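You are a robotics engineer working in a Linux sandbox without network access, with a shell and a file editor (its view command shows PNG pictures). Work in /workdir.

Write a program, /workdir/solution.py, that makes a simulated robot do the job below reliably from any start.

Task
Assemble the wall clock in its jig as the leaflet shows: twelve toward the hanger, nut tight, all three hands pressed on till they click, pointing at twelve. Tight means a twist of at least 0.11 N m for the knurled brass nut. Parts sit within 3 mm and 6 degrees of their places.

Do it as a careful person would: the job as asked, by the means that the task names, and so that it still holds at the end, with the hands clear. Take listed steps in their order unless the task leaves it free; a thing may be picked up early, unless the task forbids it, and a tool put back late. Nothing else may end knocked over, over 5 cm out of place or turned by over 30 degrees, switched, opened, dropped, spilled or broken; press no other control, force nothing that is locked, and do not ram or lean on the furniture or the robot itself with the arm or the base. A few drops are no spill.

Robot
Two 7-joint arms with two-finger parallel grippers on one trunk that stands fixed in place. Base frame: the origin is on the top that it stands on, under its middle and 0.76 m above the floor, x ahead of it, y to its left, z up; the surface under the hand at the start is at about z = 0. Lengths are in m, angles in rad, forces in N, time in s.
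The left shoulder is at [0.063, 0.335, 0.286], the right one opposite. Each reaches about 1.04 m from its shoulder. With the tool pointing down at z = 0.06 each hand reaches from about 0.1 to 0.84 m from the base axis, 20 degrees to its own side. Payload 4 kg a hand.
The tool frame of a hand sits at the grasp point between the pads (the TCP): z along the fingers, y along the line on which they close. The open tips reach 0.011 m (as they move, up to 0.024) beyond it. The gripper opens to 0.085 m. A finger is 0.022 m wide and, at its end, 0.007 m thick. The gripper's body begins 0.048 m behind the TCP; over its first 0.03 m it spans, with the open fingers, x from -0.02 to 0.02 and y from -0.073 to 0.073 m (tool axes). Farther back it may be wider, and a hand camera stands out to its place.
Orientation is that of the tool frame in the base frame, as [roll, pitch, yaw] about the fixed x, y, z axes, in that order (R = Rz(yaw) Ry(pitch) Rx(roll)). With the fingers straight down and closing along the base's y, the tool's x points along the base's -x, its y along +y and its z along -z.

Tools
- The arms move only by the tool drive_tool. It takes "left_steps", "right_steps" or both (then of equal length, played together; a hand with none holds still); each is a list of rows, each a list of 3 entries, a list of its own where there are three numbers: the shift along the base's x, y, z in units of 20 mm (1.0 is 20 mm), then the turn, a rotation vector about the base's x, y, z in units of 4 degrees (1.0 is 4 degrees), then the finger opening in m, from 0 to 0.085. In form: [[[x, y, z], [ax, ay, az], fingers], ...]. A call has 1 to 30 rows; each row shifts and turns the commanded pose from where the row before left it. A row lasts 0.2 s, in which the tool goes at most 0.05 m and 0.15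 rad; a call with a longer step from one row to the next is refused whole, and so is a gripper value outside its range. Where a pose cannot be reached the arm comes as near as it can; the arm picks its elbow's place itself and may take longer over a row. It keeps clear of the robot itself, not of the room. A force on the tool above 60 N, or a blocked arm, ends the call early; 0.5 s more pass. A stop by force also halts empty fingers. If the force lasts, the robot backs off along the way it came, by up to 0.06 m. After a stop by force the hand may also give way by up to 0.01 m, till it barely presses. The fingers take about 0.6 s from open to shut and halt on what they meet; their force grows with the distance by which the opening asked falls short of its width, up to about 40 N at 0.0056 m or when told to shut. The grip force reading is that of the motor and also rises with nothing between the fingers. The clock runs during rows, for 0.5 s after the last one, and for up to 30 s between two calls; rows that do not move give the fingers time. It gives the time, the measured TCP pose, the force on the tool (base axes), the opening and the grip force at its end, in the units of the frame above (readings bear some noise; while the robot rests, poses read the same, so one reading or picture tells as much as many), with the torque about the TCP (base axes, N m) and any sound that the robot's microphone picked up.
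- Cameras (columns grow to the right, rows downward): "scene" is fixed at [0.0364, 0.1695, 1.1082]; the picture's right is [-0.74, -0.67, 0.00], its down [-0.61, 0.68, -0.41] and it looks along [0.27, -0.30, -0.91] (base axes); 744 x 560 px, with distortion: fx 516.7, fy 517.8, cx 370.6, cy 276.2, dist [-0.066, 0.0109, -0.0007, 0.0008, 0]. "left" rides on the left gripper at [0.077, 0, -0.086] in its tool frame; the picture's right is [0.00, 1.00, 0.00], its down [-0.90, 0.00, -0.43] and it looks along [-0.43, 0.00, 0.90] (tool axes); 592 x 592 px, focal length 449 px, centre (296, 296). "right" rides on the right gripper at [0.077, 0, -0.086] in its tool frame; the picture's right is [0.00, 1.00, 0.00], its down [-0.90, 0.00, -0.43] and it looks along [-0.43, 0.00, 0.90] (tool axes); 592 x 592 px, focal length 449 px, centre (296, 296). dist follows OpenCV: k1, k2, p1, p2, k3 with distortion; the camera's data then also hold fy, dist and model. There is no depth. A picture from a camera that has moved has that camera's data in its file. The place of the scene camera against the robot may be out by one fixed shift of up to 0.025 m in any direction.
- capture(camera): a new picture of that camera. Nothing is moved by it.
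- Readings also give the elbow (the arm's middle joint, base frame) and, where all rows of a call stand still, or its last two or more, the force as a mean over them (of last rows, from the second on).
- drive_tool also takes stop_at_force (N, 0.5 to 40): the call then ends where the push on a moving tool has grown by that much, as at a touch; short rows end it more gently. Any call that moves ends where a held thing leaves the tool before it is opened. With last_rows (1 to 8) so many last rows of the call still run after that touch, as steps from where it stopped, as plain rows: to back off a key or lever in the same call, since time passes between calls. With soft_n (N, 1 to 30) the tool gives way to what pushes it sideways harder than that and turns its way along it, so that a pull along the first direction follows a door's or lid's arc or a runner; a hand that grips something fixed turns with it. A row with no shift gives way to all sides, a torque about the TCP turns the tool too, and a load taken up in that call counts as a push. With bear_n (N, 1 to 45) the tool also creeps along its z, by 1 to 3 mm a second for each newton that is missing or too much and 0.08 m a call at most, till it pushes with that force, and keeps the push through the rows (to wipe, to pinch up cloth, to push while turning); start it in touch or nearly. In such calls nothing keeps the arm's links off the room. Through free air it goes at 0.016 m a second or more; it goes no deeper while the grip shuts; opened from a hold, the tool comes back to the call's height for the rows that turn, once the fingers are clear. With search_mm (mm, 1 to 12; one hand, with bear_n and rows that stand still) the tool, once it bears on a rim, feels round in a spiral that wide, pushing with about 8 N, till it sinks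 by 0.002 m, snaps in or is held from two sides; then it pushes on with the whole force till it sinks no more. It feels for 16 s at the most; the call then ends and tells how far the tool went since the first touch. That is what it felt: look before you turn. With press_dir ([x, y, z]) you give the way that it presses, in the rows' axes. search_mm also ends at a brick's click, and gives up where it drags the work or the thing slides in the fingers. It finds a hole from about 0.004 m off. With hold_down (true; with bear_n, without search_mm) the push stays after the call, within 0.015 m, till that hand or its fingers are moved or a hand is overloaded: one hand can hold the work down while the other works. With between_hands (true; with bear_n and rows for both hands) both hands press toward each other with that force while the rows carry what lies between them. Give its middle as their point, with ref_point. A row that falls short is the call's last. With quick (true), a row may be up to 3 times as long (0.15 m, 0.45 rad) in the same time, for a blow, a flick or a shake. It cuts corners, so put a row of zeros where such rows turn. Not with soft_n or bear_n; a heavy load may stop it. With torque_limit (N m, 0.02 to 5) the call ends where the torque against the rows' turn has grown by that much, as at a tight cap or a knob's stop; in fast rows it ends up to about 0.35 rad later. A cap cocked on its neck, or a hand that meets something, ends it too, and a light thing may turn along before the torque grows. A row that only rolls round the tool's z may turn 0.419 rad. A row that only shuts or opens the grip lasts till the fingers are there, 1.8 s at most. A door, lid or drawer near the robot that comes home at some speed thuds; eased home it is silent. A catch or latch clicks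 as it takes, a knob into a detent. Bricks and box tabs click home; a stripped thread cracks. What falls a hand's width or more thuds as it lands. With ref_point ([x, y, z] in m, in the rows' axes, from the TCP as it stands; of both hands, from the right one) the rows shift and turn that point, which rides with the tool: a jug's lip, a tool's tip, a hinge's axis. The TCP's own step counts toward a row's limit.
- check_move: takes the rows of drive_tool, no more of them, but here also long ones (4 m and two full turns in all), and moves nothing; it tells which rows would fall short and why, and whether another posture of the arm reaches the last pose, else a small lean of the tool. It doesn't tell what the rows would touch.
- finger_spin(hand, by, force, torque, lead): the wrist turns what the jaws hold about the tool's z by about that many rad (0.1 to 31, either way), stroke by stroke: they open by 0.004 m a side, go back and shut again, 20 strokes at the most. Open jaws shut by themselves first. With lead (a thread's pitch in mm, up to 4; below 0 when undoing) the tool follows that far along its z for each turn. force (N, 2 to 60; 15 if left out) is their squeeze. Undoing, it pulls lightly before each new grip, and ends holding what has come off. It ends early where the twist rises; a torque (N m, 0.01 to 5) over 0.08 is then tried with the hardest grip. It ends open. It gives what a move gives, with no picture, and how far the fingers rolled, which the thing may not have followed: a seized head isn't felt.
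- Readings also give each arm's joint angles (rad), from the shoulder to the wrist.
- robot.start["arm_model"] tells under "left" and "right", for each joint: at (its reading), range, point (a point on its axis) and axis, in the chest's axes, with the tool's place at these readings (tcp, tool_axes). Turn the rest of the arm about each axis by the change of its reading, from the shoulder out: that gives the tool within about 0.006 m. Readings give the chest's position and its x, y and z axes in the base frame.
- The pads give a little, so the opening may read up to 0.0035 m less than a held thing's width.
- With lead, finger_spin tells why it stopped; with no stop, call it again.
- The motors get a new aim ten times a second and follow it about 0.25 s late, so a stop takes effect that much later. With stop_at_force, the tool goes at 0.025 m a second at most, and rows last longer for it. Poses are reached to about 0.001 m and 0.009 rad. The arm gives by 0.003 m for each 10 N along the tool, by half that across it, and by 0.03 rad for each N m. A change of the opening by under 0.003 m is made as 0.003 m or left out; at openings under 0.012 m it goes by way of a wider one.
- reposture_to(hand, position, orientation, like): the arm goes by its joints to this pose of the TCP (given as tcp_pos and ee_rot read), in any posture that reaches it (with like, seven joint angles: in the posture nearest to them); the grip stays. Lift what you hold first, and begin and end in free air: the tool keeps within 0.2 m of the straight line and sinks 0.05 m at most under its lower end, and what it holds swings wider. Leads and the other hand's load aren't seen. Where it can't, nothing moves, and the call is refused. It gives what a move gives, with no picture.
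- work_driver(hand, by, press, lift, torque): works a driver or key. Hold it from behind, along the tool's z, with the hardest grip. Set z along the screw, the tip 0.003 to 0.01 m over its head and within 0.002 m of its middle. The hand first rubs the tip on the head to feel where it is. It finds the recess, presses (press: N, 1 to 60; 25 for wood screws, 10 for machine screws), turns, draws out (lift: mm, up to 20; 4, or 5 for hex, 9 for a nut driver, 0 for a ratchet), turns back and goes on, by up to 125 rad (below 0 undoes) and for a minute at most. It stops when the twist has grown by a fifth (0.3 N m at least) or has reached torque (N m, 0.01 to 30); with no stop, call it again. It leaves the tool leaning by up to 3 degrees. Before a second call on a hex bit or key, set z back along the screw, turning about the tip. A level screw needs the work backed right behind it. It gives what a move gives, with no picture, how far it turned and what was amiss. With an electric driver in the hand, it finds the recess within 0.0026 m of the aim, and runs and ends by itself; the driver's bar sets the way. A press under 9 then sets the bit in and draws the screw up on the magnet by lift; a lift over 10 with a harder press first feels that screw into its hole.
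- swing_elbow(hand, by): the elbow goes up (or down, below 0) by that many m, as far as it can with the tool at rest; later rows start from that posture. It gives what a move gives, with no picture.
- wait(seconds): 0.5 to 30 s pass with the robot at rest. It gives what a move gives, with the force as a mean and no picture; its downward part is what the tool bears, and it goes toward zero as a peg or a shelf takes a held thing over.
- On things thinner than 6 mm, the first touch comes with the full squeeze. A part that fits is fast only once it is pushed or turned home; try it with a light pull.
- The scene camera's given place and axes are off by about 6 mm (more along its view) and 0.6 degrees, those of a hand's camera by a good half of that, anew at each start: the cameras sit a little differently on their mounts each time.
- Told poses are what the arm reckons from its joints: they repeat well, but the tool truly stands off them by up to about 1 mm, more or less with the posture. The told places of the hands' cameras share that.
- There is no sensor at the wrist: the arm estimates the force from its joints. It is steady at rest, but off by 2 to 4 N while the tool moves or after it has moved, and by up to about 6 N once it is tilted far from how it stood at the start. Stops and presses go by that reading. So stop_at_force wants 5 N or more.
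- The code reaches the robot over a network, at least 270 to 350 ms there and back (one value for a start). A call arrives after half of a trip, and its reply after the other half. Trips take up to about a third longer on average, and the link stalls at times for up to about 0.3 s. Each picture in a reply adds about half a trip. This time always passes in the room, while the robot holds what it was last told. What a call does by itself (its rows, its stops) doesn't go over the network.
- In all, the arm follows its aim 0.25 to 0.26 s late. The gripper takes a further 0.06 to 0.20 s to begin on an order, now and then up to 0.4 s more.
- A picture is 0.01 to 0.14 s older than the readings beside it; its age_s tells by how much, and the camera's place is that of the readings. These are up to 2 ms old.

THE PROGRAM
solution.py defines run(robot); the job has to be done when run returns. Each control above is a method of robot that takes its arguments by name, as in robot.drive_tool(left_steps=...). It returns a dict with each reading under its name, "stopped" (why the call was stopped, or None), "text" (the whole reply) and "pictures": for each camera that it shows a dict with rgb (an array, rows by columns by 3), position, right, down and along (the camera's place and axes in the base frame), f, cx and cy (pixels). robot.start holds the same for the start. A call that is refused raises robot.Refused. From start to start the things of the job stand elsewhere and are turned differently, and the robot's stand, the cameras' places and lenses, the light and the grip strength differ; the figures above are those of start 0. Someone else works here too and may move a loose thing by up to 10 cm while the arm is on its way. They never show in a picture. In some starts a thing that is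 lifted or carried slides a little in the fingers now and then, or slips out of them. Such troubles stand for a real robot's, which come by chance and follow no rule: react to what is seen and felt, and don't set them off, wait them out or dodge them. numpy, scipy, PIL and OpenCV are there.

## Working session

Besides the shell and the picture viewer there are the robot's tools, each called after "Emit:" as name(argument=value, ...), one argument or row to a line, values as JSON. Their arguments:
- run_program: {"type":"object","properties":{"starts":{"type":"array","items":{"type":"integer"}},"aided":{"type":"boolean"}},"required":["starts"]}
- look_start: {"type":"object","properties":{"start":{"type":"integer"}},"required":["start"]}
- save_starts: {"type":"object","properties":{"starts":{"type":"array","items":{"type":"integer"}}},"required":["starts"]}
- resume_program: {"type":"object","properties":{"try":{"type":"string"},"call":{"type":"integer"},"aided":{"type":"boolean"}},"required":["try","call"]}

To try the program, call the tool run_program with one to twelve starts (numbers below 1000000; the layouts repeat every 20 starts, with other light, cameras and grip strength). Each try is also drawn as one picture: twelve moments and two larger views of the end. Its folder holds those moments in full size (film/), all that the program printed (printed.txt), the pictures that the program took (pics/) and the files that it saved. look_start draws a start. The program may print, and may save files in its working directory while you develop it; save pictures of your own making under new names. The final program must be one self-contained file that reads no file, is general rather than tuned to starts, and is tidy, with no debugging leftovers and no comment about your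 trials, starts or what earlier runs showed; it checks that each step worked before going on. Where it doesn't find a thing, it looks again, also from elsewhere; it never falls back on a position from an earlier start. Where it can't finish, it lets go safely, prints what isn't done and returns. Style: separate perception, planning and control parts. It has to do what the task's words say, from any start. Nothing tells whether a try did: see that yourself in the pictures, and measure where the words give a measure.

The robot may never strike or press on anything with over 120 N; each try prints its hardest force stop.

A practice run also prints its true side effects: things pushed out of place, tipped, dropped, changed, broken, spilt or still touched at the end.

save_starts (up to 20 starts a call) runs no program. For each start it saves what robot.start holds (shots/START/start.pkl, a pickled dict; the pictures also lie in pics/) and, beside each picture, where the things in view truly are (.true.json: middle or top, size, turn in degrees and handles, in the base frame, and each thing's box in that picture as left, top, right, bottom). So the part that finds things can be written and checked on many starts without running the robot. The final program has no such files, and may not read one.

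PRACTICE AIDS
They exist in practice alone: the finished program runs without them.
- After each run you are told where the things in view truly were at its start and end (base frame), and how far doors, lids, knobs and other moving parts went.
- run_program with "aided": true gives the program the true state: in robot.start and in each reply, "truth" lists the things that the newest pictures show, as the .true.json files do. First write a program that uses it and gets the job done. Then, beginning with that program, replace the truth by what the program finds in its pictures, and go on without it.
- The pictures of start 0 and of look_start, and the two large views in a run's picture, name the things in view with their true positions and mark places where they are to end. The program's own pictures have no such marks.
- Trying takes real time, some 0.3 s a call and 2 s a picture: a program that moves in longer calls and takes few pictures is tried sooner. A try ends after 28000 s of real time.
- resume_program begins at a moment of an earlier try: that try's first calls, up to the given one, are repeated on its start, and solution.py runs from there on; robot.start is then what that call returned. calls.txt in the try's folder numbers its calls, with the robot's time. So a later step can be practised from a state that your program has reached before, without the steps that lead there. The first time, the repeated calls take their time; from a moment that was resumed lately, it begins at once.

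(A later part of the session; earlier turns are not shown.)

```bash
cd /workdir; wc -l src/*; cat src/a_head.py src/b_things.py
```

```text
   76 src/a_head.py
  229 src/b_things.py
  366 src/c_perception.py
  414 src/d_planning.py
  186 src/e_control.py
  604 src/f_job.py
 1875 total
"""Assemble the wall clock in its jig with the left arm.

Lengths are in mm and angles in rad; a pose is a 4 x 4 matrix in the base frame.
The file has five parts: the things, perception, planning, control and the job.
"""
import itertools
from contextlib import suppress
from dataclasses import dataclass, replace

import cv2
import numpy as np
from scipy.optimize import least_squares
from scipy.spatial.transform import Rotation

DEGREE = np.pi / 180
UP = np.array([0.0, 0.0, 1.0])


class Trouble(Exception):
    """The job cannot go on."""


def shift(x=0.0, y=0.0, z=0.0):
    pose = np.eye(4)
    pose[:3, 3] = x, y, z
    return pose


def turn(x=0.0, y=0.0, z=0.0):
    pose = np.eye(4)
    pose[:3, :3] = Rotation.from_rotvec([x, y, z]).as_matrix()
    return pose


def inverse(pose):
    return np.linalg.inv(pose)


def apply(pose, points):
    return np.asarray(points, float) @ pose[:3, :3].T + pose[:3, 3]


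def unit(vectors):
    return vectors / (np.linalg.norm(vectors, axis=-1, keepdims=True) + 1e-12)


def nudged(pose, step):
    """The pose shifted by step[:3] and turned about its own origin by step[3:], in base axes."""
    moved = turn(*step[3:]) @ pose
    moved[:3, 3] = pose[:3, 3] + step[:3]
    return moved


def step_between(start, end):
    """The step that nudges one pose into the other."""
    spin = Rotation.from_matrix(end[:3, :3] @ start[:3, :3].T).as_rotvec()
    return np.r_[end[:3, 3] - start[:3, 3], spin]


def heading(pose):
    return np.arctan2(pose[1, 0], pose[0, 0])


def tilt(pose):
    return np.arccos(np.clip(pose[2, 2], -1, 1))


def wrapped(angle):
    return (angle + np.pi) % (2 * np.pi) - np.pi


def level(pose):
    """The pose set upright, with its place and heading kept."""
    return shift(*pose[:3, 3]) @ turn(z=heading(pose))


# ======================================================================================
# The things: shapes of the parts, the board and the gripper
# ======================================================================================

def circle(radius, start=0.0, end=2 * np.pi):
    angles = np.linspace(start, end, 49)
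    return radius * np.c_[np.cos(angles), np.sin(angles)]


def rectangle(half_x, half_y):
    return np.array([(1, -1), (1, 1), (-1, 1), (-1, -1), (1, -1)]) * (half_x, half_y)


def mirrored(half):
    """An anticlockwise outline, from the (x, half width) pairs of one side."""
    half = np.array(half, float)
    return np.r_[half * (1, -1), half[::-1]]


def inside(outline, spacing):
    """A grid of the points within an outline."""
    low, high = outline.min(0), outline.max(0)
    grid = itertools.product(*[np.arange(a, b + 1e-6, spacing) for a, b in zip(low, high)])
    contour = outline.astype(np.float32)
    return np.array([p for p in grid if cv2.pointPolygonTest(contour, p, False) >= 0])


def at_height(points, z):
    return np.c_[points, np.full(len(points), float(z))]


class Shape:
    """A rigid thing as the edges that show in a picture, and points that show its colour."""

    def __init__(self, colour=None, spacing=1.0):
        self.colour = colour
        self.spacing = spacing
        self.edges = np.zeros((0, 13))      # point, run, normals of its two faces, convex or not
        self.rings = np.zeros((0, 4))       # radius, height, radial and axial part of the normal
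        self.core = np.zeros((0, 3))        # points within the thing
        self.skin = np.zeros((0, 3))        # points that cover it densely
        self.underside = None               # a mark that shows only when it lies upside down

    def edge(self, outline, z, facing=1, wall=0, convex=True):
        """Add an edge round a flat face; its wall looks outward (1), inward (-1) or isn't there."""
        along = np.r_[0, np.cumsum(np.linalg.norm(np.diff(outline, axis=0), axis=1))]
        marks = np.linspace(0, along[-1], int(np.ceil(along[-1] / self.spacing)) + 1)
        line = at_height(np.c_[np.interp(marks, along, outline[:, 0]),
                               np.interp(marks, along, outline[:, 1])], z)
        runs = np.diff(line, axis=0)
        faces = np.tile(facing * UP, (len(runs), 1))
        walls = wall * unit(np.cross(runs, UP)) if wall else faces
        rows = np.c_[line[:-1] + runs / 2, runs, faces, walls, np.full(len(runs), convex)]
        self.edges = np.r_[self.edges, rows]
        return self

    def plate(self, outline, low, high):
        self.edge(outline, high, 1, 1).edge(outline, low, -1, 1)
        cover = inside(outline, 0.7)
        self.skin = np.r_[self.skin, at_height(cover, low), at_height(cover, high)]
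        return self

    def round(self, profile):
        """Add a smooth surface round the z axis, from (radius, height) pairs going up."""
        profile = np.array(profile, float)
        runs = np.diff(profile, axis=0)
        self.rings = np.r_[self.rings, np.c_[profile[:-1] + runs / 2, runs[:, 1], -runs[:, 0]]]
        return self

    def tube(self, radius, low, high):
        return self.round([(radius, z) for z in np.linspace(low, high, int(high - low) + 1)])

    def hole(self, radius, low, high):
        wall = -1 if high - low < radius else 0
        return self.edge(circle(radius), high, 1, wall).edge(circle(radius), low, -1, wall)

    def coloured(self, points):
        self.core = np.r_[self.core, points]
        return self

    def contour(self, eye):
        """The edges seen from a point in the shape's frame: points, runs, how clearly they show."""
        sight = eye - self.edges[:, :3]
        seen = sum(((self.edges[:, k:k + 3] * sight).sum(1) > 0).astype(int) for k in (6, 9))
        crease = (self.edges[:, 6:9] != self.edges[:, 9:12]).any(1)
        clearness = np.where(seen == 2, np.where(crease, 0.3, 1.0), seen * self.edges[:, 12])
        parts = [np.c_[self.edges[:, :6], clearness][clearness > 0]]
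        radius, z, outward, upward = self.rings.T
        cosine = (radius * outward - (eye[2] - z) * upward) / (np.hypot(*eye[:2]) * outward + 1e-9)
        for side in (-1, 1):
            angle = np.arctan2(eye[1], eye[0]) + side * np.arccos(np.clip(cosine, -1, 1))
            c, s = np.cos(angle), np.sin(angle)
            points = np.c_[radius * c, radius * s, z]
            rays = unit(eye - points)
            across = unit(np.cross(np.c_[outward * c, outward * s, upward], rays))
            length = np.abs((np.c_[-upward * c, -upward * s, outward] * across).sum(1))
            runs = across * np.maximum(length, 0.1)[:, None]
            parts.append(np.c_[points, runs, np.ones(len(z))][np.abs(cosine) < 1])
        rows = np.concatenate(parts)
        return rows[:, :3], rows[:, 3:6], rows[:, 6]


def ring_shape(colour, radius, low, high):
    shape = Shape(colour).plate(circle(radius), low, high).tube(radius, low, high)
    shape.skin[shape.skin[:, 2] == low, 2] = 0
    return shape.hole(4.3, low, high).coloured(at_height(circle(radius / 2 + 2.15), (low + high) / 2))


def hand_shape(colour, blade, bore, domed=False):
    """A hand along x: a blade on a hub whose bore is countersunk below, and open or domed over above."""
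    shape = Shape(colour).plate(mirrored(blade), 4.5, 5.8)
    shape.edge(circle(7), 0, -1, 1).edge(circle(bore + 1.3), 0, -1).edge(circle(bore), 1.3, -1)
    shape.underside = Shape(colour, 0.5).edge(circle(bore + 1.3), 0, -1)
    shape.coloured(at_height(circle(4.8)[::3], 3)).coloured([(x, 0, 5) for x in np.arange(8, blade[-1][0] - 6, 1.5)])
    cover = inside(circle(7), 0.7)
    shape.skin = np.r_[shape.skin, at_height(cover, 0), at_height(cover, 6)]
    if domed:
        dome = [(7 * np.cos(a), 4.5 + 3.8 * np.sin(a)) for a in np.linspace(0, 1.4, 30)]
        return shape.tube(7, 0, 4.5).round(dome)
    gap = np.arcsin(blade[0][1] / 7)
    return shape.edge(circle(7, gap, 2 * np.pi - gap), 6, 1, 1).tube(7, 0, 6).edge(circle(bore), 6)


def dial_shape():
    """The dial's rim and hole; its twelve lies along x. The print is learnt from pictures."""
    shape = Shape("ivory").edge(circle(4.3), 5)
    shape.spacing = 2.5
    shape.edge(circle(75), 12.2, 1, 1).edge(circle(75), 0, -1, 1)
    shape.edge(circle(69.9), 12.2, 1, -1).edge(circle(69.9), 5, 1, -1, convex=False)
    cover = inside(circle(75), 0.7)
    shape.skin = np.r_[np.c_[cover, np.where(np.hypot(*cover.T) > 69.5, 14, 5)], at_height(cover[::7], 0)]
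    return shape.coloured(at_height(np.r_[circle(30), circle(48), circle(66)], 5))


def twelve_mark_shape():
    """The black triangle under the dial's twelve."""
    outline = np.array([(34.9, -6.3), (46.8, 0), (34.9, 6.3), (34.9, -6.3)])
    return Shape("grey").edge(outline, 5).coloured(at_height(circle(2) + (39, 0), 5))


def shaft_shape(above=0.0):
    """The stepped shaft as far as it stands free; heights count from the top of the board."""
    shape = Shape(spacing=0.6)
    for radius, low, high in [(4, 17, 33), (2.55, 36, 41), (1.7, 42, 47), (0.95, 48, 51)]:
        if high > above + 1:
            shape.tube(radius, max(low, above), high).edge(circle(radius), max(low, above), 1, 1, convex=False)
    return shape


def movement_shape(body):
    """The movement's shaft on the z axis and its hanger along x, with or without its body."""
    shape = shaft_shape()
    shape.colour, shape.spacing = "grey", 1.5
    if body:
        shape.edge(rectangle(28, 28), 14)
    end = circle(9, -np.pi / 2, np.pi / 2) + (45.7, 0)
    shape.edge(np.r_[[(25.5, -9)], end, [(25.5, 9), (25.5, -9)]], 17)
    shape.edge(circle(3.25) + (45.8, 0), 17)
    return shape.coloured(at_height(np.r_[circle(15), circle(22)], 17))


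@dataclass(eq=False)
class Part:
    """A loose part. Its origin is the middle of its hole, on its underside."""
    name: str
    kind: str
    shape: Shape
    width: float            # across, where it is gripped
    height: float           # of the wall that is gripped
    bite: float             # the fingertips' best height over its underside
    peg: tuple              # where it waits, in the board's frame
    foot: float             # radius of that peg's foot
    seat: float             # height of its underside over the board once it is on the shaft
    slack: float            # it is on the shaft when it gets within this of its seat

    def middle(self, pose):
        return apply(pose, self.shape.core).mean(0)

    def turned_over(self, pose):
        return pose @ shift(z=self.height) @ turn(x=np.pi)


HOUR_BLADE = [(6, 3.5), (23.5, 3.1), (28.8, 7.5), (42, 0)]
MINUTE_BLADE = [(6.5, 2.8), (36, 2.2), (43.8, 5.2), (63, 0)]
SECOND_BLADE = [(6.7, 2.1), (64, 1.1)]
BLADE_HEIGHT = 5.15         # of a blade's middle over the underside of its hub

GASKET = Part("gasket", "ring", ring_shape("grey", 16, 0, 3), 32, 3, -2, (52, -135, 12), 9.5, 17, 6)
DIAL = Part("dial", "dial", dial_shape(), 6, 14, 6, (0, 200, 10), 31, 20, 6)
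WASHER = Part("washer", "ring", ring_shape("grey", 11.1, 0.5, 1.5), 22, 2, -2.5, (52, -200, 12), 7, 25, 6)
NUT = Part("nut", "ring", ring_shape("yellow", 10, 0, 8), 20, 8, 2, (52, -262, 10), 7, 27, 8)
HOUR = Part("hour hand", "hand", hand_shape("grey", HOUR_BLADE, 2.8), 14, 6, 1.4, (-62, -135, 14), 5, 36, 5)
MINUTE = Part("minute hand", "hand", hand_shape("yellow", MINUTE_BLADE, 1.8), 14, 6, 1.4, (-62, -199, 14), 5, 42, 5)
SECOND = Part("second hand", "hand", hand_shape("red", SECOND_BLADE, 1.1, True), 14, 6, 1.4, (-62, -262, 14), 5, 48, 2.7)
PARTS = [GASKET, DIAL, WASHER, NUT, HOUR, MINUTE, SECOND]

BOARD_TOP = 40.0
BOARD_HALF = (90, 300)
SHAFT_TOP = 52.0

FULL_OPENING = 85.0
SHOULDER = np.array([63.0, 335.0, 286.0])
OTHER_SHOULDER = SHOULDER * (1, -1, 1)
WRIST = np.array([0.0, 0.0, -310.0])    # in the tool's frame
WRIST_REACH = (255.0, 725.0)            # from the shoulder, with the elbow folded and stretched
DOWN = np.diag([-1.0, 1.0, -1.0, 1.0])
CAMERA_MOUNT = shift(77, 0, -86.4) @ turn(y=-25.48 * DEGREE) @ turn(z=np.pi / 2)
HAND_HULL = np.array([*itertools.product((-20, 20), (-73, 73), [-60]), *itertools.product([105], (-45, 45), (-70, -110)),
                      *at_height(circle(50)[::4], -150), *at_height(circle(55)[::4], -340)])


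def finger_reach(opening):
    """How far the fingertips stand beyond the tool's origin; they swing forward as they close."""
    return np.sqrt(57.5 ** 2 - (opening / 2 - 5.5) ** 2) - 33.6


def gripper_points(opening, sweep=0.0):
    """Points on the gripper's underside, with the room that each finger sweeps as it closes."""
    pad = itertools.product(np.linspace(-11, 11, 12), np.linspace(-sweep, 7, 6), [0])
    sides = itertools.product((-11, 11), (0, 7), range(3, 40, 4))
    rib = [(x, min(7 + 2.6 * rise, 12.5 + 0.5 * rise), rise + 1.5)
           for x in (-8, -4, 0, 4, 8) for rise in (1, *range(2, 41, 3))]
    links = itertools.product(range(-20, 21, 10), range(0, 41, 8), [42])
    x, out, rise = np.array([*pad, *sides, *rib, *links]).T
    finger = np.c_[x, out + opening / 2, finger_reach(opening) - rise]
    camera = list(itertools.product((55, 100), (-45, 0, 45), [-70]))
    return np.r_[finger, finger * (1, -1, 1), camera]
```

```bash
cd /workdir; cat src/c_perception.py
```

```text
# ======================================================================================
# Perception: finding shapes in the hand camera's pictures
# ======================================================================================

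OPPONENT_COLOURS = np.array([[0.33, 0.8, 0.3], [0.33, -0.8, 0.3], [0.33, 0, -0.6]], np.float32)
# Colours as (log red/green, log green/blue) against the dial's face: middle and spread.
COLOURS = {"grey": ((-0.05, -0.1), (0.12, 0.16)), "ivory": ((0, 0), (0.12, 0.25)),
           "yellow": ((0.25, 0.95), (0.16, 0.35)), "red": ((1.0, 0), (0.35, 0.25))}


def edge_field(rgb, blur):
    """Per pixel a complex number: twice the direction across the edge, of size 1 on its crest."""
    channels = cv2.GaussianBlur(rgb @ OPPONENT_COLOURS, (0, 0), blur)
    slope = cv2.Sobel(channels, -1, 1, 0) + 1j * cv2.Sobel(channels, -1, 0, 1)
    power = (np.abs(slope) ** 2).sum(2).astype(np.float32)
    grain = 6 * np.median(power[power > 0]) + 30
    return ((slope ** 2).sum(2) / (cv2.dilate(power, np.ones((5, 5))) + grain)).astype(np.complex64)


def hue(rgb):
    return -np.diff(np.log(rgb + 6.0), axis=-1)


def sample(image, pixels):
    """The image's values at an array of (column, row) places."""
    if np.iscomplexobj(image):
        pair = sample(image[..., None].view(np.float32), pixels)
        return pair[..., 0] + 1j * pair[..., 1]
    grid = pixels.astype(np.float32).reshape(len(pixels), -1, 2)
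    values = cv2.remap(image, grid, None, cv2.INTER_LINEAR, borderMode=cv2.BORDER_REPLICATE)
    return values.reshape(pixels.shape[:-1] + image.shape[2:])


class Camera:
    """What is learnt about the hand camera: its seat on the tool and its colour cast."""

    def __init__(self):
        self.mount = CAMERA_MOUNT
        self.cast = np.array([0.02, 0.06])

    def likeness(self, rgb, colour):
        """From 0 to 1, how like a colour the pixels are; where they glare, that can't be told."""
        middle, spread = COLOURS[colour]
        likeness = np.exp(-0.5 * (((hue(rgb) - self.cast - middle) / spread) ** 2).sum(-1))
        return np.maximum(likeness, 0.4 * (rgb.max(-1) > 245))


class View:
    """A picture, with the tool's pose, the fingers' opening and the dial's pose when it was taken."""

    def __init__(self, picture, tool, opening, camera, dial=None):
        self.rgb = picture["rgb"].astype(np.float32)
        self.focal = picture["f"]
        self.centre = np.array([picture["cx"], picture["cy"]]) - 0.5
        self.tool, self.opening, self.camera, self.dial = tool, opening, camera, dial
        self.edges = edge_field(self.rgb, 0.9)

    @property
    def pose(self):
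        return self.tool @ self.camera.mount

    def project(self, points):
        local = apply(inverse(self.pose), points)
        return self.centre + self.focal * local[..., :2] / np.maximum(local[..., 2:], 1.0)

    def rays(self, pixels):
        return at_height((pixels - self.centre) / self.focal, 1) @ self.pose[:3, :3].T

    def shows(self, points):
        """Which points lie in the picture and are not behind a finger."""
        pixels = self.project(points)
        shown = ((pixels > 3) & (pixels < np.array(self.rgb.shape[1::-1]) - 4)).all(-1)
        eye = self.camera.mount[:3, 3]
        sight = apply(inverse(self.tool), points) - eye
        for x, lowest, thick in [(19, 38, 1), (11, -1, 0), (7, 1, 1), (0, -1, 1), (-11, -1, 0)]:
            share = (x - eye[0]) / np.minimum(sight[..., 0], -1e-6)
            out = np.abs(eye[1] + share * sight[..., 1]) - self.opening / 2
            depth = eye[2] + share * sight[..., 2]
            rise = finger_reach(self.opening) - depth
            back = np.where(rise > 38, 60, 15 if thick else 8)
            shown &= ~((share < 1) & (rise > lowest) & ((out > -1) & (out < back) | (depth < -47.5)))
        return shown

    def sees(self, points):
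        """Which points are shown and not hidden under the dial either."""
        seen = self.shows(points)
        if self.dial is not None:
            eye, points = apply(inverse(self.dial), self.pose[:3, 3]), apply(inverse(self.dial), points)
            for z in (0, 13):
                crossings = eye[:2] + (points - eye)[:, :2] * (z - eye[2]) / np.minimum(points[:, 2:] - eye[2], -1)
                seen &= (np.hypot(*crossings.T) > 75.5) | (points[:, 2] > -5)
        return seen

    def flatten(self, plane, half, cell):
        """The picture laid onto a square of a plane, and which of it is shown."""
        steps = np.arange(-half, half + cell / 2, cell)
        points = apply(plane, np.stack([*np.meshgrid(steps, steps), np.zeros((len(steps),) * 2)], -1))
        shrink = cell * self.focal / np.linalg.norm(plane[:3, 3] - self.pose[:3, 3])
        smooth = cv2.GaussianBlur(self.rgb, (0, 0), 0.4 * shrink) if shrink > 1.3 else self.rgb
        return sample(smooth, self.project(points)), self.shows(points)

    def trace(self, shape, pose):
        """A shape's visible edges: their points, pixels, normals in the picture and weights."""
        points, runs, clearness = shape.contour(apply(inverse(pose), self.pose[:3, 3]))
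        ends = self.project(apply(pose, points + runs))
        points = apply(pose, points)
        pixels = self.project(points)
        weights = clearness * np.linalg.norm(ends - pixels, axis=1)
        shown = self.sees(points)
        normals = unit(ends - pixels)[:, ::-1] * (1, -1)
        seen_share = weights[shown].sum() / weights.sum()
        return points[shown], pixels[shown], normals[shown], weights[shown], seen_share

    def edge_strength(self, pixels, normals, offsets):
        """How well the picture's edges agree with the given ones, at offsets along their normals."""
        field = sample(self.edges, pixels[:, None] + offsets[:, None] * normals[:, None])
        agreement = field * (normals[:, :1] - 1j * normals[:, 1:]) ** 2
        return np.maximum(agreement.real - 0.7 * np.abs(agreement.imag), 0)


@dataclass
class Sighting:
    pose: np.ndarray
    score: float


def edge_equations(shape, pose, view, window):
    """Normal equations for the step that brings a shape's edges onto the nearest ones seen."""
    points, pixels, normals, weights, _ = view.trace(shape, pose)
    if len(points) < 8:
        return np.zeros((6, 6)), np.zeros(6)
    offsets = np.arange(-np.ceil(2 * window) - 1, np.ceil(2 * window) + 2)
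    strength = view.edge_strength(pixels, normals, offsets)
    before, at, after = strength[:, :-2], strength[:, 1:-1], strength[:, 2:]
    crests = offsets[1:-1] + 0.5 * (after - before) / np.maximum(2 * at - before - after, 1e-3)
    pull = ((at >= before) & (at > after)) * at * np.exp(-0.5 * (crests / window) ** 2)
    best = np.arange(len(points)), pull.argmax(1)
    local = apply(inverse(view.pose), points)
    slopes = np.c_[normals, -(normals * local[:, :2]).sum(1) / local[:, 2]] * view.focal / local[:, 2:]
    slopes = slopes @ view.pose[:3, :3].T
    jacobian = np.c_[slopes, np.cross(points - pose[:3, 3], slopes)]
    weighted = jacobian.T * (pull[best] * weights / (6 * window ** 2))
    return weighted @ jacobian, weighted @ crests[best]


def match(shape, pose, views, slop=0.6):
    """From 0 to 1, how well the pictures bear out a shape at a pose, in its edges' worst direction."""
    found = expected = 0.0
    colours, shares = [], []
    for view in views:
        points, pixels, normals, weights, share = view.trace(shape, pose)
        if share < 0.2:
            continue
        shares.append(share)
        support = view.edge_strength(pixels, normals, np.linspace(-slop, slop, 5)).max(1)
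        facing = weights[:, None] * (normals @ circle(1, 0, np.pi)[::4].T) ** 2
        found += weights.sum() * (support @ facing / (facing.sum(0) + 0.01 * weights.sum())).min()
        expected += weights.sum()
        core = apply(pose, shape.core)
        core = core[view.sees(core)]
        if len(core):
            colours.append(view.camera.likeness(sample(view.rgb, view.project(core)), shape.colour).mean())
    if not shares:
        return 0.0
    colour = min(1.0, 0.3 + 1.6 * np.mean(colours)) if colours else 1.0
    return found / expected * colour * min(1.0, max(shares) / 0.5)


def fit(shape, guess, views, play, reach=3.0):
    """Fit a shape to the pictures, from a guess that is within about reach.

    play: the guess's standard errors in (x, y, z, tilt, heading), as mm and degrees.
    """
    stiffness = np.diag(1 / np.r_[play[:3], np.array(play)[[3, 3, 4]] * DEGREE] ** 2)
    pose = guess
    scales = [v.focal / np.linalg.norm(guess[:3, 3] - v.pose[:3, 3]) for v in views]
    for share in [1, 1, 0.7, 0.5, 0.35, 0.25, 0.15, 0.1, 0, 0]:
        matrix, vector = stiffness, stiffness @ step_between(pose, guess)
        for view, scale in zip(views, scales):
            more = edge_equations(shape, pose, view, max(1.0, 0.7 * reach * share * scale))
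            matrix, vector = matrix + more[0], vector + more[1]
        pose = nudged(pose, np.linalg.solve(matrix, vector))
    return Sighting(pose, match(shape, pose, views))


def scan(shape, view, centre, radius, attitudes, cell=0.8, count=4):
    """Slide a shape in each attitude over a picture, round a point; gives the likeliest poses."""
    extent = np.linalg.norm(shape.edges[:, :3], axis=1).max() + 6
    margin = int(np.ceil(extent / cell))
    half = (int(radius / cell) + margin) * cell
    rgb, shown = view.flatten(shift(*centre), half, cell)
    edges = cv2.GaussianBlur(edge_field(rgb, 0.8)[..., None].view(np.float32), (0, 0), 1.0)
    field = np.dstack([edges, view.camera.likeness(rgb, shape.colour)]).astype(np.float32) * shown[..., None]
    eye = view.pose[:3, 3] - centre

    def cells(points):
        return (eye[:2] + (points - eye)[:, :2] * eye[2] / (eye[2] - points[:, 2:])) / cell

    hits = []
    for attitude in attitudes:
        points, runs, clearness = shape.contour(apply(inverse(attitude), eye))
        places = cells(apply(attitude, points))
        runs = (cells(apply(attitude, points + runs)) - places) @ (1j, 1)
        strokes = clearness * runs ** 2 / (np.abs(runs) + 1e-9)
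        strokes = np.conj(strokes) / np.abs(strokes).sum()
        core = cells(apply(attitude, shape.core))
        spots = np.rint(np.r_[places, core]).astype(int)
        corner = spots.min(0)
        template = np.zeros((*(spots.max(0) - corner + 1)[::-1], 3), np.float32)
        values = np.r_[np.c_[strokes.real, strokes.imag, np.zeros(len(strokes))],
                       np.tile([0, 0, 0.3 / len(core)], (len(core), 1))]
        np.add.at(template, tuple((spots - corner).T[::-1]), values)
        first = np.maximum(corner + margin, 0)
        last = first + 2 * int(radius / cell) + template.shape[1::-1]
        scores = cv2.matchTemplate(field[first[1]:last[1], first[0]:last[0]], template, cv2.TM_CCORR)
        for _ in range(2):
            _, score, _, spot = cv2.minMaxLoc(scores)
            place = (first + spot - corner) * cell - half
            hits.append((score, shift(*(centre + np.r_[place, 0])) @ attitude))
            cv2.circle(scores, spot, int(6 / cell), -1, -1)
    hits.sort(key=lambda hit: -hit[0])
    return [pose for _, pose in hits[:count]]


def headings(count):
    return [turn(z=2 * np.pi * k / count) for k in range(count)]


def attitudes(part, thorough):
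    """The ways in which a part may lie, in groups that are searched for one by one."""
    def leaning(angles, ways):
        return [way @ turn(y=angle * DEGREE) for angle in angles for way in ways]

    if part.kind == "dial":
        return [[np.eye(4)], leaning((12, 24, 36), headings(12))]
    if part.kind == "ring":
        return [[np.eye(4)], leaning((25, 50), headings(8)), leaning([90], headings(24)[:12])]
    rolls = (0, 90, -90, 180, 45, -45) if thorough else (0, 90, -90)
    pitches = (3, -28, 28) if thorough else (3,)
    return [[lean @ turn(x=roll * DEGREE) for lean in leaning(pitches, headings(48))] for roll in rolls]


def best_of(sightings):
    return max(sightings, key=lambda sighting: sighting.score, default=Sighting(np.eye(4), 0.0))


def turned_to_match(shape, pose, views):
    """The pose turned about its own axis to where the shape matches best."""
    return max((pose @ way for way in headings(180)), key=lambda p: match(shape, p, views, 1.5))


def polish(shape, sighting, views, size):
    """Fit again from all round a sighting, as long as that finds a better match."""
    steps = np.diag([size, size, size, 8 * DEGREE, 8 * DEGREE, 4 * DEGREE])
    for _ in range(4):
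        rival = best_of([fit(shape, nudged(sighting.pose, step), views, (5, 5, 5, 15, 10), size)
                         for step in (*steps, *-steps)])
        if rival.score < sighting.score + 0.02:
            break
        sighting = rival
    return sighting


def right_way_up(part, pose, views):
    """Fit a hand both ways up, as its outline is much the same; the countersink tells which is true."""
    fits = [best_of([fit(part.shape, guess @ turn(y=pitch * DEGREE), views, (3, 3, 3, 8, 5), 2) for pitch in (-6, 0, 6)])
            for guess in (pose, part.turned_over(pose))]
    overturned, upright = sorted(fits, key=lambda sighting: sighting.pose[2, 2])
    return overturned if match(part.shape.underside, overturned.pose, views) > 0.18 else upright


def recognise(part, views, centre, radius, thorough):
    """Search round a point for a part lying in any way; more views than one give its depth."""
    cell = 1.5 if part.kind == "dial" else 0.8
    sightings = []
    for view, group in itertools.product(views, attitudes(part, thorough)):
        for pose in scan(part.shape, view, centre, radius, group, cell, 2):
            if len(views) > 1:
                ray = pose[:3, 3] - view.pose[:3, 3]
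                deeper = [shift(*(ray * z / ray[2])) @ pose for z in np.arange(-24, 25, 1.5) * cell]
                pose = max(deeper, key=lambda p: match(part.shape, p, views, 3.0))
            sightings.append(fit(part.shape, pose, views, (5, 5, 5, 15, 10), 3 * cell))
    best = polish(part.shape, best_of(sightings), views, 3 * cell) if thorough else best_of(sightings)
    if part.kind == "ring" and best.pose[2, 2] < 0:
        best.pose = part.turned_over(best.pose)
    if part.kind == "hand" and thorough and abs(best.pose[2, 2]) > 0.6:
        best = right_way_up(part, best.pose, views)
    return best_of([best, fit(part.shape, best.pose, views, (5, 5, 5, 15, 10), 1.5)])


def locate_movement(view, centre):
    shape = movement_shape(body=True)
    guesses = scan(shape, view, centre, 150, headings(48), 1.0, 6)
    return best_of([fit(shape, guess, [view], (5, 5, 3, 0.1, 10)) for guess in guesses])


def follow_marks(views, face, levels):
    """Where the same marks of the dial's face lie in each picture, and which of them were found."""
    half, cell = 80, 0.4
    flats = []
    for view in views:
        rgb, shown = view.flatten(face, half, cell)
        grey = rgb.mean(2)
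        even = cv2.GaussianBlur(grey, (0, 0), 1.0) / (cv2.GaussianBlur(grey, (0, 0), 14) + 10)
        flats.append((np.clip(150 * even, 0, 255).astype(np.uint8), cv2.erode(np.uint8(shown), np.ones((21, 21)))))
    radius = np.hypot(*(np.indices(flats[0][0].shape) * cell - half))
    mask = np.uint8((radius > 12) & (radius < 60)) * flats[0][1]
    marks = cv2.goodFeaturesToTrack(flats[0][0], 80, 0.05, 12, mask=mask, blockSize=9)
    if marks is None:
        return None, np.zeros((len(views), 0), bool)
    pixels, found = [], []
    for view, (flat, shown) in zip(views, flats):
        places, status, error = cv2.calcOpticalFlowPyrLK(flats[0][0], flat, marks, None, maxLevel=levels)
        pixels.append(view.project(apply(face, at_height(places[:, 0] * cell - half, 0))))
        found.append((status[:, 0] > 0) & (error[:, 0] < 12) & (sample(shown, places[:, 0]) > 0))
    return pixels, np.array(found)


def calibrate(camera, views, face):
    """Correct the camera's seat till all views agree on a level face, whose height is found too.

    Returns that face and the disagreement that is left, in mm.
    """
    def seat(x):
        return nudged(CAMERA_MOUNT, np.r_[x[:2], 0, x[3:] / 200])

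    def disagreement(x):
        camera.mount = seat(x)
        rays = np.array([view.rays(p) for view, p in zip(views, pixels)])
        eyes = np.array([view.pose[:3, 3] for view in views])[:, None]
        places = (eyes + rays * (x[2] - eyes[..., 2:]) / rays[..., 2:])[..., :2]
        middle = (places * found[..., None]).sum(0) / np.maximum(found.sum(0), 1)[:, None]
        return (places - middle)[found].ravel()

    x = np.array([0, 0, face[2, 3], 0, 0, 0], float)
    for levels in (4, 2, 1):
        camera.mount = seat(x)
        pixels, found = follow_marks(views, face, levels)
        if found.sum(1).min() < 8:
            return face, np.inf
        x = least_squares(disagreement, x, loss="soft_l1", f_scale=0.2).x
        face = shift(*face[:2, 3], x[2])
    return face, np.median(np.abs(disagreement(x)))


def printed_dial(view, pose):
    """The dial's shape together with the edges of its print, as a view shows them."""
    half, cell = 68, 0.4
    rgb, shown = view.flatten(pose @ shift(z=5), half, cell)
    field = edge_field(rgb, 1.2)
    crests = cv2.Canny(np.uint8(cv2.GaussianBlur(rgb, (0, 0), 1.2)), 40, 90, L2gradient=True) > 0
    rows, columns = np.nonzero(crests & shown & (np.abs(field) > 0.7))
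    places, across = np.c_[columns, rows] * cell - half, np.angle(field[rows, columns]) / 2
    keep = (np.hypot(*places.T) > 14) & (np.hypot(*places.T) < 66)
    shape = dial_shape()
    for place, angle in list(zip(places[keep], across[keep]))[::max(1, keep.sum() // 700)]:
        run = 0.7 * np.array([-np.sin(angle), np.cos(angle)])
        shape.edge(np.array([place - run, place + run]), 5)
    return shape


def colour_cast(view, dial):
    """The hue that the dial's ivory face takes in this camera."""
    return np.median(hue(sample(view.rgb, view.project(apply(dial, DIAL.shape.core)))), axis=0)
```

```bash
cd /workdir; cat src/d_planning.py
```

```text
# ======================================================================================
# Planning: where to look from, how to grip, which way to go
# ======================================================================================

HEADING_RANGE = (-25 * DEGREE, 215 * DEGREE)    # what the wrist reaches with the elbow at ease
DIAL_LEAD = 2 * DEGREE                          # the nut drags the dial back by about this as it tightens
CORNER_PITCH = 20 * DEGREE                      # level pads ride over a thin ring that lies flat; their corners don't


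def tool_pose(place, bearing, lean=(0.0, 0.0)):
    """The tool pointing down, turned by a bearing, then leant about the base's x and y."""
    return shift(*place) @ turn(*lean) @ turn(z=bearing) @ DOWN


def lean_of(axis):
    """The turn about x and y that brings the vertical onto an axis."""
    return unit(np.cross(UP, axis))[:2] * np.arccos(np.clip(axis[2], -1, 1))


def bearing_and_lean(tool):
    lean = lean_of(-tool[:3, 2])
    middle = np.mean(HEADING_RANGE)
    return middle + wrapped(heading(turn(*-lean) @ tool @ DOWN) - middle), lean


def within_reach(tool):
    wrist = apply(tool, WRIST)
    return (HEADING_RANGE[0] <= bearing_and_lean(tool)[0] <= HEADING_RANGE[1]
            and WRIST_REACH[0] < np.linalg.norm(wrist - SHOULDER) < WRIST_REACH[1]
            and np.linalg.norm((wrist - OTHER_SHOULDER)[:2]) > 135)


def drawn_within_reach(tool):
    """The tool moved toward the shoulder, at its height, till the arm needn't stretch for it."""
    while np.linalg.norm(apply(tool, WRIST) - SHOULDER) > WRIST_REACH[1]:
        tool = shift(*5 * unit(SHOULDER - tool[:3, 3])[:2]) @ tool
    return tool


class Scene:
    """Where things are believed to be. A part that is held or lost has no pose."""

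    def __init__(self, movement):
        self.board = movement
        self.movement = movement
        self.poses = {}
        self.last_seen = {}

    def lose(self, part, place):
        self.poses.pop(part, None)
        self.last_seen[part] = np.array(place)

    def seat(self, part):
        """Where a part is to be put; the hands point midway between the hanger and the dial's twelve."""
        angle = self.skew(DIAL) / 2 if part.kind == "hand" else DIAL_LEAD
        return self.movement @ shift(z=part.seat) @ turn(z=angle)

    def move_all(self, change):
        self.board, self.movement = change @ self.board, change @ self.movement
        self.poses = {part: change @ pose for part, pose in self.poses.items()}

    def intrusion(self, tool):
        """The shift that keeps the hand and the wrist off the furniture beyond the board and off the trunk."""
        hull = apply(tool, HAND_HULL)
        x, y, _ = apply(inverse(self.board), hull).T
        beyond = (x - np.where(y < -270, 140, 175)).max()
        return shift(x=-beyond if beyond > 0 else max(0.0, 80 - hull[:, 0].min()))

    def has_room_for(self, tool):
        return within_reach(tool) and self.intrusion(tool)[0, 3] == 0

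    def on_shaft(self, pose):
        x, y, z = apply(inverse(self.movement), pose[:3, 3])
        return np.hypot(x, y) < 2.5 and z < SHAFT_TOP and tilt(pose) < 25 * DEGREE

    def on_dial(self, pose):
        x, y, z = apply(inverse(self.movement), pose[:3, 3])
        return self.mounted(DIAL) and np.hypot(x, y) < 70 and z > DIAL.seat

    def mounted(self, part):
        return part in self.poses and self.on_shaft(self.poses[part])

    def rise(self, part):
        """How far a part is above its seat."""
        return (self.poses[part] - self.movement)[2, 3] - part.seat

    def skew(self, part):
        """How far a part is turned from the hanger."""
        return wrapped(heading(self.poses[part]) - heading(self.movement))

    def twist(self, part):
        """How far a part is turned from its seat."""
        return 0.0 if part.kind == "ring" else wrapped(heading(self.poses[part]) - heading(self.seat(part)))

    def stack_height(self):
        """How far up the shaft is covered, over the board."""
        return max([GASKET.seat] + [part.seat + self.rise(part) + (5 if part is DIAL else part.height)
                                    for part in PARTS if self.mounted(part)])

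    def relief(self, without=None):
        return Relief(self, without)


class Relief:
    """A map of how high things stand on and round the board."""
    HALF = np.array([260, 460])

    def __init__(self, scene, without):
        self.to_board = inverse(scene.board)
        self.widened = {}
        self.heights = np.full(2 * self.HALF + 1, -BOARD_TOP, np.float32)
        x, y = np.indices(self.heights.shape) - self.HALF[:, None, None]
        blocks = [((0, 0), BOARD_HALF, 0), ((0, 0), (37, 37), 14), ((0, 0), (28, 28), 17), ((40, 0), (15, 9), 17)]
        posts = [((0, 0), 4, 36), ((0, 0), 2.6, 42), ((0, 0), 1.8, SHAFT_TOP)]
        for part in PARTS:
            posts += [(part.peg[:2], part.foot, part.peg[2]), (part.peg[:2], 2.5 if part.kind == "hand" else 4, 19)]
            if part.kind == "hand":
                blocks.append(((part.peg[0] + 25, part.peg[1]), (3, 8), 18.5))
        areas = [((abs(x - a) <= dx) & (abs(y - b) <= dy), top) for (a, b), (dx, dy), top in blocks]
        areas += [(np.hypot(x - a, y - b) <= radius, top) for (a, b), radius, top in posts]
        for area, top in areas:
            self.heights[area] = np.maximum(self.heights[area], top)
        for part, pose in scene.poses.items():
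            if part is not without:
                cells, tops = self.cells(apply(pose, part.shape.skin))
                np.maximum.at(self.heights, cells, tops)

    def cells(self, points):
        local = apply(self.to_board, points)
        return tuple(np.clip(np.rint(local[:, :2]).astype(int) + self.HALF, 0, 2 * self.HALF).T), local[:, 2]

    def overlap(self, points, margin):
        """How far the points have to rise to clear all that lies within a margin beside them."""
        if margin not in self.widened:
            disc = cv2.getStructuringElement(cv2.MORPH_ELLIPSE, (2 * margin + 1,) * 2)
            self.widened[margin] = cv2.dilate(self.heights, disc)
        cells, heights = self.cells(points)
        return float((self.widened[margin][cells] - heights).max())

    def floor(self, place):
        return place[2] + self.overlap(np.array([place]), 0)

    def sinkage(self, part, pose):
        """How deep a part at a pose would lie in what is under it; below zero it would float."""
        skin = part.shape.skin
        return self.overlap(apply(pose, skin[np.hypot(*skin[:, :2].T) > 6]), 0)


def viewpoint(camera, target, height, bearing, slant):
    """The upright tool pose whose camera sees a target from a height, so far off the vertical."""
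    tool = tool_pose((0, 0, 0), bearing)
    eye = target + apply(turn(z=bearing), (-height * np.tan(slant), 0, height))
    return shift(*(eye - apply(tool, camera.mount[:3, 3]))) @ tool


def search_areas(scene, part, spot, bearing):
    """The squares round a spot in which to look for a part: middles, at its likely height, and half widths."""
    relief, areas = scene.relief(without=part), []
    for x, y in [(0, 0)] if part is DIAL else itertools.product((-45, 45), (-90, 0, 90)):
        centre = apply(turn(z=bearing), (x, y, 0)) + spot
        centre[2] = BOARD_TOP + 10 if relief.floor(centre) > BOARD_TOP - 1 else 10
        areas.append((centre, 110 if part is DIAL else 50))
    if part is not DIAL and DIAL in scene.poses and np.linalg.norm(scene.poses[DIAL][:3, 3] - spot) < 170:
        areas.append((apply(scene.poses[DIAL], (0, 0, 8)), 70))
    return areas


def plan_route(start, goal, points, relief, margin, via=(), low=False):
    """Tool poses, a short step apart, that take the given points over everything on the way.

    A low route stays just over what is under it, so that nothing carried can fall far.
    """
    states = [np.r_[tool[:3, 3], np.hstack(bearing_and_lean(tool))] for tool in (start, goal)]
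    corners = np.array([states[0][:2], *via, states[1][:2]])
    along = np.r_[0, np.cumsum(np.linalg.norm(np.diff(corners, axis=0), axis=1) + 1e-6)]
    spacing = 1.7 * margin
    change = states[1] - states[0]
    count = int(np.ceil(max(along[-1] / spacing, np.linalg.norm(change[3:]) / 0.12, 1)))
    path = []
    for share in np.linspace(0, 1, count + 1):
        state = states[0] + share * change
        place = [np.interp(share * along[-1], along, corners[:, k]) for k in (0, 1)]
        path.append(tool_pose((*place, state[2]), state[3], state[4:]))
    straight = np.array([pose[2, 3] for pose in path])
    heights = straight + [relief.overlap(apply(pose, points), margin) + min(margin, 11) for pose in path]
    heights = np.maximum(heights, np.r_[straight[0], straight[1:-1] * (not low), straight[-1]])
    apart = np.abs(np.subtract.outer(range(count + 1), range(count + 1)))
    heights = (heights - spacing * np.maximum(apart - 1, 0)).max(1)
    return [shift(z=z - pose[2, 3]) @ pose for pose, z in zip(path, heights)] + [goal]


def lane(scene, part, place):
    """Corners that lead a part from the pegs to the jig along the free strip between the pegs."""
    y = apply(inverse(scene.board), place)[1]
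    if part is DIAL or y > -125:
        return []
    x = -22 if part.kind == "hand" else 20
    return list(apply(scene.board, [(x, y + 8, 0), (x, -112, 0)])[:, :2])


def turning_path(scene, tool, angle):
    """Tool poses that turn what the tool holds about the shaft."""
    angles = np.linspace(0, angle, int(abs(angle) / (2 * DEGREE)) + 2)[1:]
    return [scene.movement @ turn(z=a) @ inverse(scene.movement) @ tool for a in angles]


def nut_grip(scene):
    """The tool round the nut, with the fingertips just clear of the washer."""
    return tool_pose(apply(scene.seat(NUT), (0, 0, NUT.bite + 0.5 + finger_reach(NUT.width))), 100 * DEGREE)


def mounting_pose(scene, part, held):
    """The tool pose that puts a held part on its seat, or None if that grip doesn't allow it.

    A ring may be turned in any way, and so may the dial if need be: it is straightened later.
    """
    seat = scene.seat(part)
    tool = seat @ inverse(held)
    bearing, lean = bearing_and_lean(tool)
    askew = np.linalg.norm(lean) > (15 if part.kind == "hand" else 33) * DEGREE
    if askew or part.kind == "hand" and abs(held[0, 3]) > 11:
        return None
    turned = [seat @ turn(z=way * DEGREE - bearing) @ inverse(held) for way in range(0, 181, 30)]
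    tools = {"hand": [tool], "dial": [tool, *turned], "ring": turned}[part.kind]
    return next(filter(scene.has_room_for, tools), None)


@dataclass
class Grasp:
    tool: np.ndarray
    width: float            # of what lies between the pads
    spare: float            # how far the tool may stay higher and still grip
    cost: float
    site: np.ndarray        # the point of the part that comes between the pads
    by_faces: bool = False
    by_touch: bool = False  # the fingertips are to slide on what the part lies on
    opening: float = FULL_OPENING


def rim_grasps(part, pose):
    """Grips across the dial's rim."""
    pitches = np.array([0, -15, 15, -30, 30]) * DEGREE
    for angle, flip, pitch in itertools.product(np.arange(0, 360, 15) * DEGREE, (0, np.pi), pitches):
        rim = pose @ turn(z=angle) @ shift(0, -72.5, part.bite + 11 * abs(pitch))
        tool = rim @ turn(z=flip) @ turn(y=pitch) @ DOWN @ shift(z=-finger_reach(part.width))
        cost = 2 * abs(wrapped(angle + flip)) + flip + 0.1 * (rim[2, 3] < pose[2, 3]) + 20 * abs(pitch)
        yield Grasp(tool, part.width, 3.0, cost, apply(turn(z=angle), (0, -72.5, 9)))


def pinch_grasps(part, pose):
    """Grips on a ring or a hand: across its wall or its blade or, where it stands on edge, by its faces."""
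    axis, blade = pose[:3, 2] * np.sign(pose[2, 2]), pose[:3, 0]
    leans = [np.zeros(2)]
    if 8 * DEGREE < np.arccos(min(axis[2], 1)) < 50 * DEGREE:
        leans.append(unit(lean_of(axis)) * min(np.linalg.norm(lean_of(axis)), 30 * DEGREE))
    first = heading(pose) if part.kind == "hand" else 0.0
    sites = [(0, part.width)] + [(17, 5), (27, 5)] * (part.kind == "hand")
    for lean, k, (x, width) in itertools.product(leans, range(36), sites):
        frame = tool_pose((0, 0, 0), first + k * 10 * DEGREE, lean)
        across = abs(frame[:3, 1] @ axis)
        by_faces = across > np.cos(35 * DEGREE)
        crossed = part.kind == "hand" and abs(frame[:3, 1] @ blade) > np.sin(12 * DEGREE)
        if crossed or not (by_faces or across < np.sin(18 * DEGREE)):
            continue
        site = np.array([x, 0, 5 if x else part.height / 2])
        holds = [(offset, 0.0) for offset in (0, 3.5, -3.5, 7, -7)]
        if by_faces:
            width, depth, spare = (2 if x else part.height), 1.0, 0.25 * width
        elif x:
            depth, spare = 3.0, 2.0
        else:
            depth, spare = part.height / 2 - part.bite, part.height - part.bite - 3
            holds += [(-8.5, -CORNER_PITCH), (8.5, CORNER_PITCH)]
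        for offset, pitch in holds:
            tool = (shift(*apply(pose, site)) @ frame @ shift(z=depth) @ turn(y=pitch)
                    @ shift(offset, 0, -finger_reach(width)))
            cost = (0.5 * abs(bearing_and_lean(frame)[0]) + 0.25 * abs(offset) + 10 * across * (not by_faces)
                    + 4 * np.linalg.norm(lean) + 0.2 * x)
            if pitch and part.height < 4:
                yield Grasp(tool, width, spare + 3.4, cost, site, by_touch=True)
            else:
                yield Grasp(tool, width, spare, cost + 10 * abs(pitch), site, by_faces)


def gripped(grasp, pose):
    """The part's pose in the tool's frame once the pads have squared and centred it."""
    held = inverse(grasp.tool) @ pose
    site, axis = apply(held, grasp.site), held[:3, 2]
    squared = np.sign(axis[1]) * np.eye(3)[1] if grasp.by_faces else unit(axis * (1, 0, 1))
    held = turn(*unit(np.cross(axis, squared)) * np.arccos(min(axis @ squared, 1))) @ held
    return shift(*(site * (1, 0, 1) - apply(held, grasp.site))) @ held


def plan_grasp(scene, part, pose, failed=()):
    """The best grip that clears everything round a part and differs from those that failed."""
    relief = scene.relief(without=part)
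    options = [g for g in (rim_grasps if part is DIAL else pinch_grasps)(part, pose) if scene.has_room_for(g.tool)]
    for grasp in options:
        held = gripped(grasp, pose)
        if mounting_pose(scene, part, held) is None:
            grasp.cost += 4 if plan_handover(part, held) else 8
        if grasp.by_touch and scene.on_dial(pose):  # the dial tips: both fingers are to be as far from its middle
            grasp.cost += 20 * abs(grasp.tool[:2, 1] @ unit((pose - scene.movement)[:2, 3]))
        differences = [step_between(other, grasp.tool) * (1, 1, 1, 15, 15, 15) for other in failed]
        grasp.cost += sum(3 for difference in differences if np.linalg.norm(difference) < 3)
    best = None
    for grasp in sorted(options, key=lambda g: g.cost):
        if best and best.cost <= grasp.cost:
            break
        for gap, margin, cost in [(7, 3, 0), (4, 2, 1), (2.5, 1, 3), (2, 0, 7)]:
            opening = max(grasp.width + 2 * gap, 13.0)
            sweep = (opening - grasp.width) / 2 - margin
            points = apply(grasp.tool @ shift(z=finger_reach(grasp.width) - finger_reach(opening)),
                           gripper_points(opening, sweep))
            rise = max(0.0, relief.overlap(points, margin) + 0.2)
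            cost += grasp.cost + 0.5 * rise
            if rise <= grasp.spare and (best is None or cost < best.cost):
                best = replace(grasp, tool=shift(z=rise) @ grasp.tool, spare=grasp.spare - rise,
                               cost=cost, opening=opening)
    return best


def drag_ways(relief, part, pose):
    """The shifts that slide a part over what it lies on, those that leave most room round it first."""
    body, ways = apply(pose, part.shape.skin[::3]), []
    body[:, 2] += np.clip(relief.overlap(body, 0), 0, 3)
    hub = apply(pose, (0, 0, part.height / 2))
    for direction in at_height(circle(1)[:-1:3], 0):
        allowed = max(relief.overlap(body, 0), 0)
        for length in range(3, 52, 3):
            climb, end = relief.overlap(body + length * direction, 0), hub + length * direction
            if climb > allowed + 1 or relief.floor(end) < min(relief.floor(hub), hub[2]) - 25:
                break
            allowed = min(allowed, max(climb, 0))
            if length % 12 == 0 and climb <= 1:
                low = np.array([(*end[:2], relief.floor(end) + 2)])
                room = sum(relief.overlap(low, margin) < 0 for margin in range(8, 33, 4))
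                ways.append((0.03 * length - room, length * direction))
    return [way for _, way in sorted(ways, key=lambda entry: entry[0])]


def plan_drag(scene, part, pose):
    """Where the shut fingers are to press on a part, and the shift that drags it into the open; or None."""
    relief, whole = scene.relief(without=part), scene.relief()
    fingers, presses = gripper_points(0), []
    sites = apply(pose, part.shape.core[::max(1, len(part.shape.core) // 12)])
    for site, bearing, offset in itertools.product(sites, np.arange(0, 180, 30) * DEGREE, (0, -8, 8)):
        tool = tool_pose(site, bearing) @ shift(offset, 0, -finger_reach(0))
        tool = shift(z=whole.overlap(apply(tool, fingers), 0)) @ tool
        clearance = -relief.overlap(apply(tool, fingers), 2)
        if clearance > 0.9 and scene.has_room_for(tool):
            presses.append((0.05 * np.linalg.norm((tool - pose)[:2, 3]) - min(clearance, 4), tool))
    presses.sort(key=lambda entry: entry[0])
    for way in drag_ways(relief, part, pose):
        for _, tool in presses:
            if all(relief.overlap(apply(tool, fingers) + share * way, 2) < -0.5 for share in np.linspace(0.1, 1, 10)):
                return tool, way
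    return None


def plan_set_down(scene, part, held, tool, opening):
    """The tool pose that lays a held part on a free spot, so that it settles flat and straight."""
    def awkwardness(frame):
        lying = frame @ held
        askew = 0 if part.kind == "ring" else abs(wrapped(heading(lying) - heading(scene.board)))
        slope = {"ring": min(tilt(lying), np.pi - tilt(lying)), "dial": tilt(lying),
                 "hand": abs(np.arcsin(np.clip(lying[2, 0], -1, 1)))}[part.kind]
        bearing, lean = bearing_and_lean(frame)
        roomy = scene.has_room_for(shift(*apply(scene.board, (0, -100, 30))) @ frame)
        return 4 * max(slope - 35 * DEGREE, 0) + askew + 0.2 * abs(bearing) + np.linalg.norm(lean) + 100 * (not roomy)

    leans = np.r_[[(0, 0)], circle(15 * DEGREE)[:-1:4], circle(30 * DEGREE)[:-1:4]]
    bearings = np.arange(-20, 211, 10) * DEGREE
    frame = min((tool_pose((0, 0, 0), b, lean) for b in bearings for lean in leans), key=awkwardness)
    load = apply(frame @ held, part.shape.skin[::5])
    points = np.r_[apply(frame, gripper_points(opening)), load]
    relief = scene.relief()

    def resting(spot):
        place = apply(scene.board, (*spot, 0)) - load.mean(0) * (1, 1, 0)
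        return shift(*place) @ shift(z=relief.overlap(points + place, 2)) @ frame

    def unfitness(pose):
        crowding = sum(relief.overlap(points + pose[:3, 3], margin) > 1 for margin in (8, 14, 20))
        fall = abs(pose[2, 3] + load[:, 2].min() - BOARD_TOP)
        return 10 * fall + 100 * crowding + 0.2 * np.linalg.norm(pose[:2, 3] - tool[:2, 3])

    poses = map(resting, itertools.product(range(-50, 51, 5), range(-260, 261, 10)))
    return min(filter(scene.has_room_for, poses), key=unfitness, default=None)


@dataclass
class Handover:
    """How a clock hand is turned over: the helper takes its blade, rolls it, and gives it back."""
    offer: np.ndarray       # the working tool as it offers the hand
    helping: np.ndarray     # the helping tool on the blade, at the middle of its wrist's range
    rolls: tuple            # of that tool about its z, before and after
    upright: np.ndarray     # the hand's pose after that
    retake: np.ndarray      # the working tool as it takes the hub again


def plan_handover(part, held):
    """For a clock hand that is held rolled over, by its hub, with the blade away from the camera; else None."""
    angle = np.arctan2(-held[2, 1], -held[2, 2])
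    if part.kind != "hand" or held[0, 0] > -np.cos(15 * DEGREE) or abs(held[0, 3]) > 11 or abs(angle) < 40 * DEGREE:
        return None
    blade = shift(318, 25, 135) @ turn(z=-100 * DEGREE) @ turn(y=-45 * DEGREE)
    helping = blade @ shift(19 + max(held[0, 3], 0) + finger_reach(0)) @ turn(y=-np.pi / 2) @ turn(z=np.pi)
    if angle > 150 * DEGREE:    # rolling so far the other way swings the helper's elbow toward the wall
        angle -= 2 * np.pi
    last = np.copysign(np.pi / 2, angle)
    offered, upright = (blade @ turn(x=roll) @ shift(z=-BLADE_HEIGHT) for roll in (angle, 0))
    retake = upright @ shift(z=finger_reach(part.width) - 4) @ DOWN
    return Handover(offered @ inverse(held), helping, (last - angle, last), upright, retake)
```

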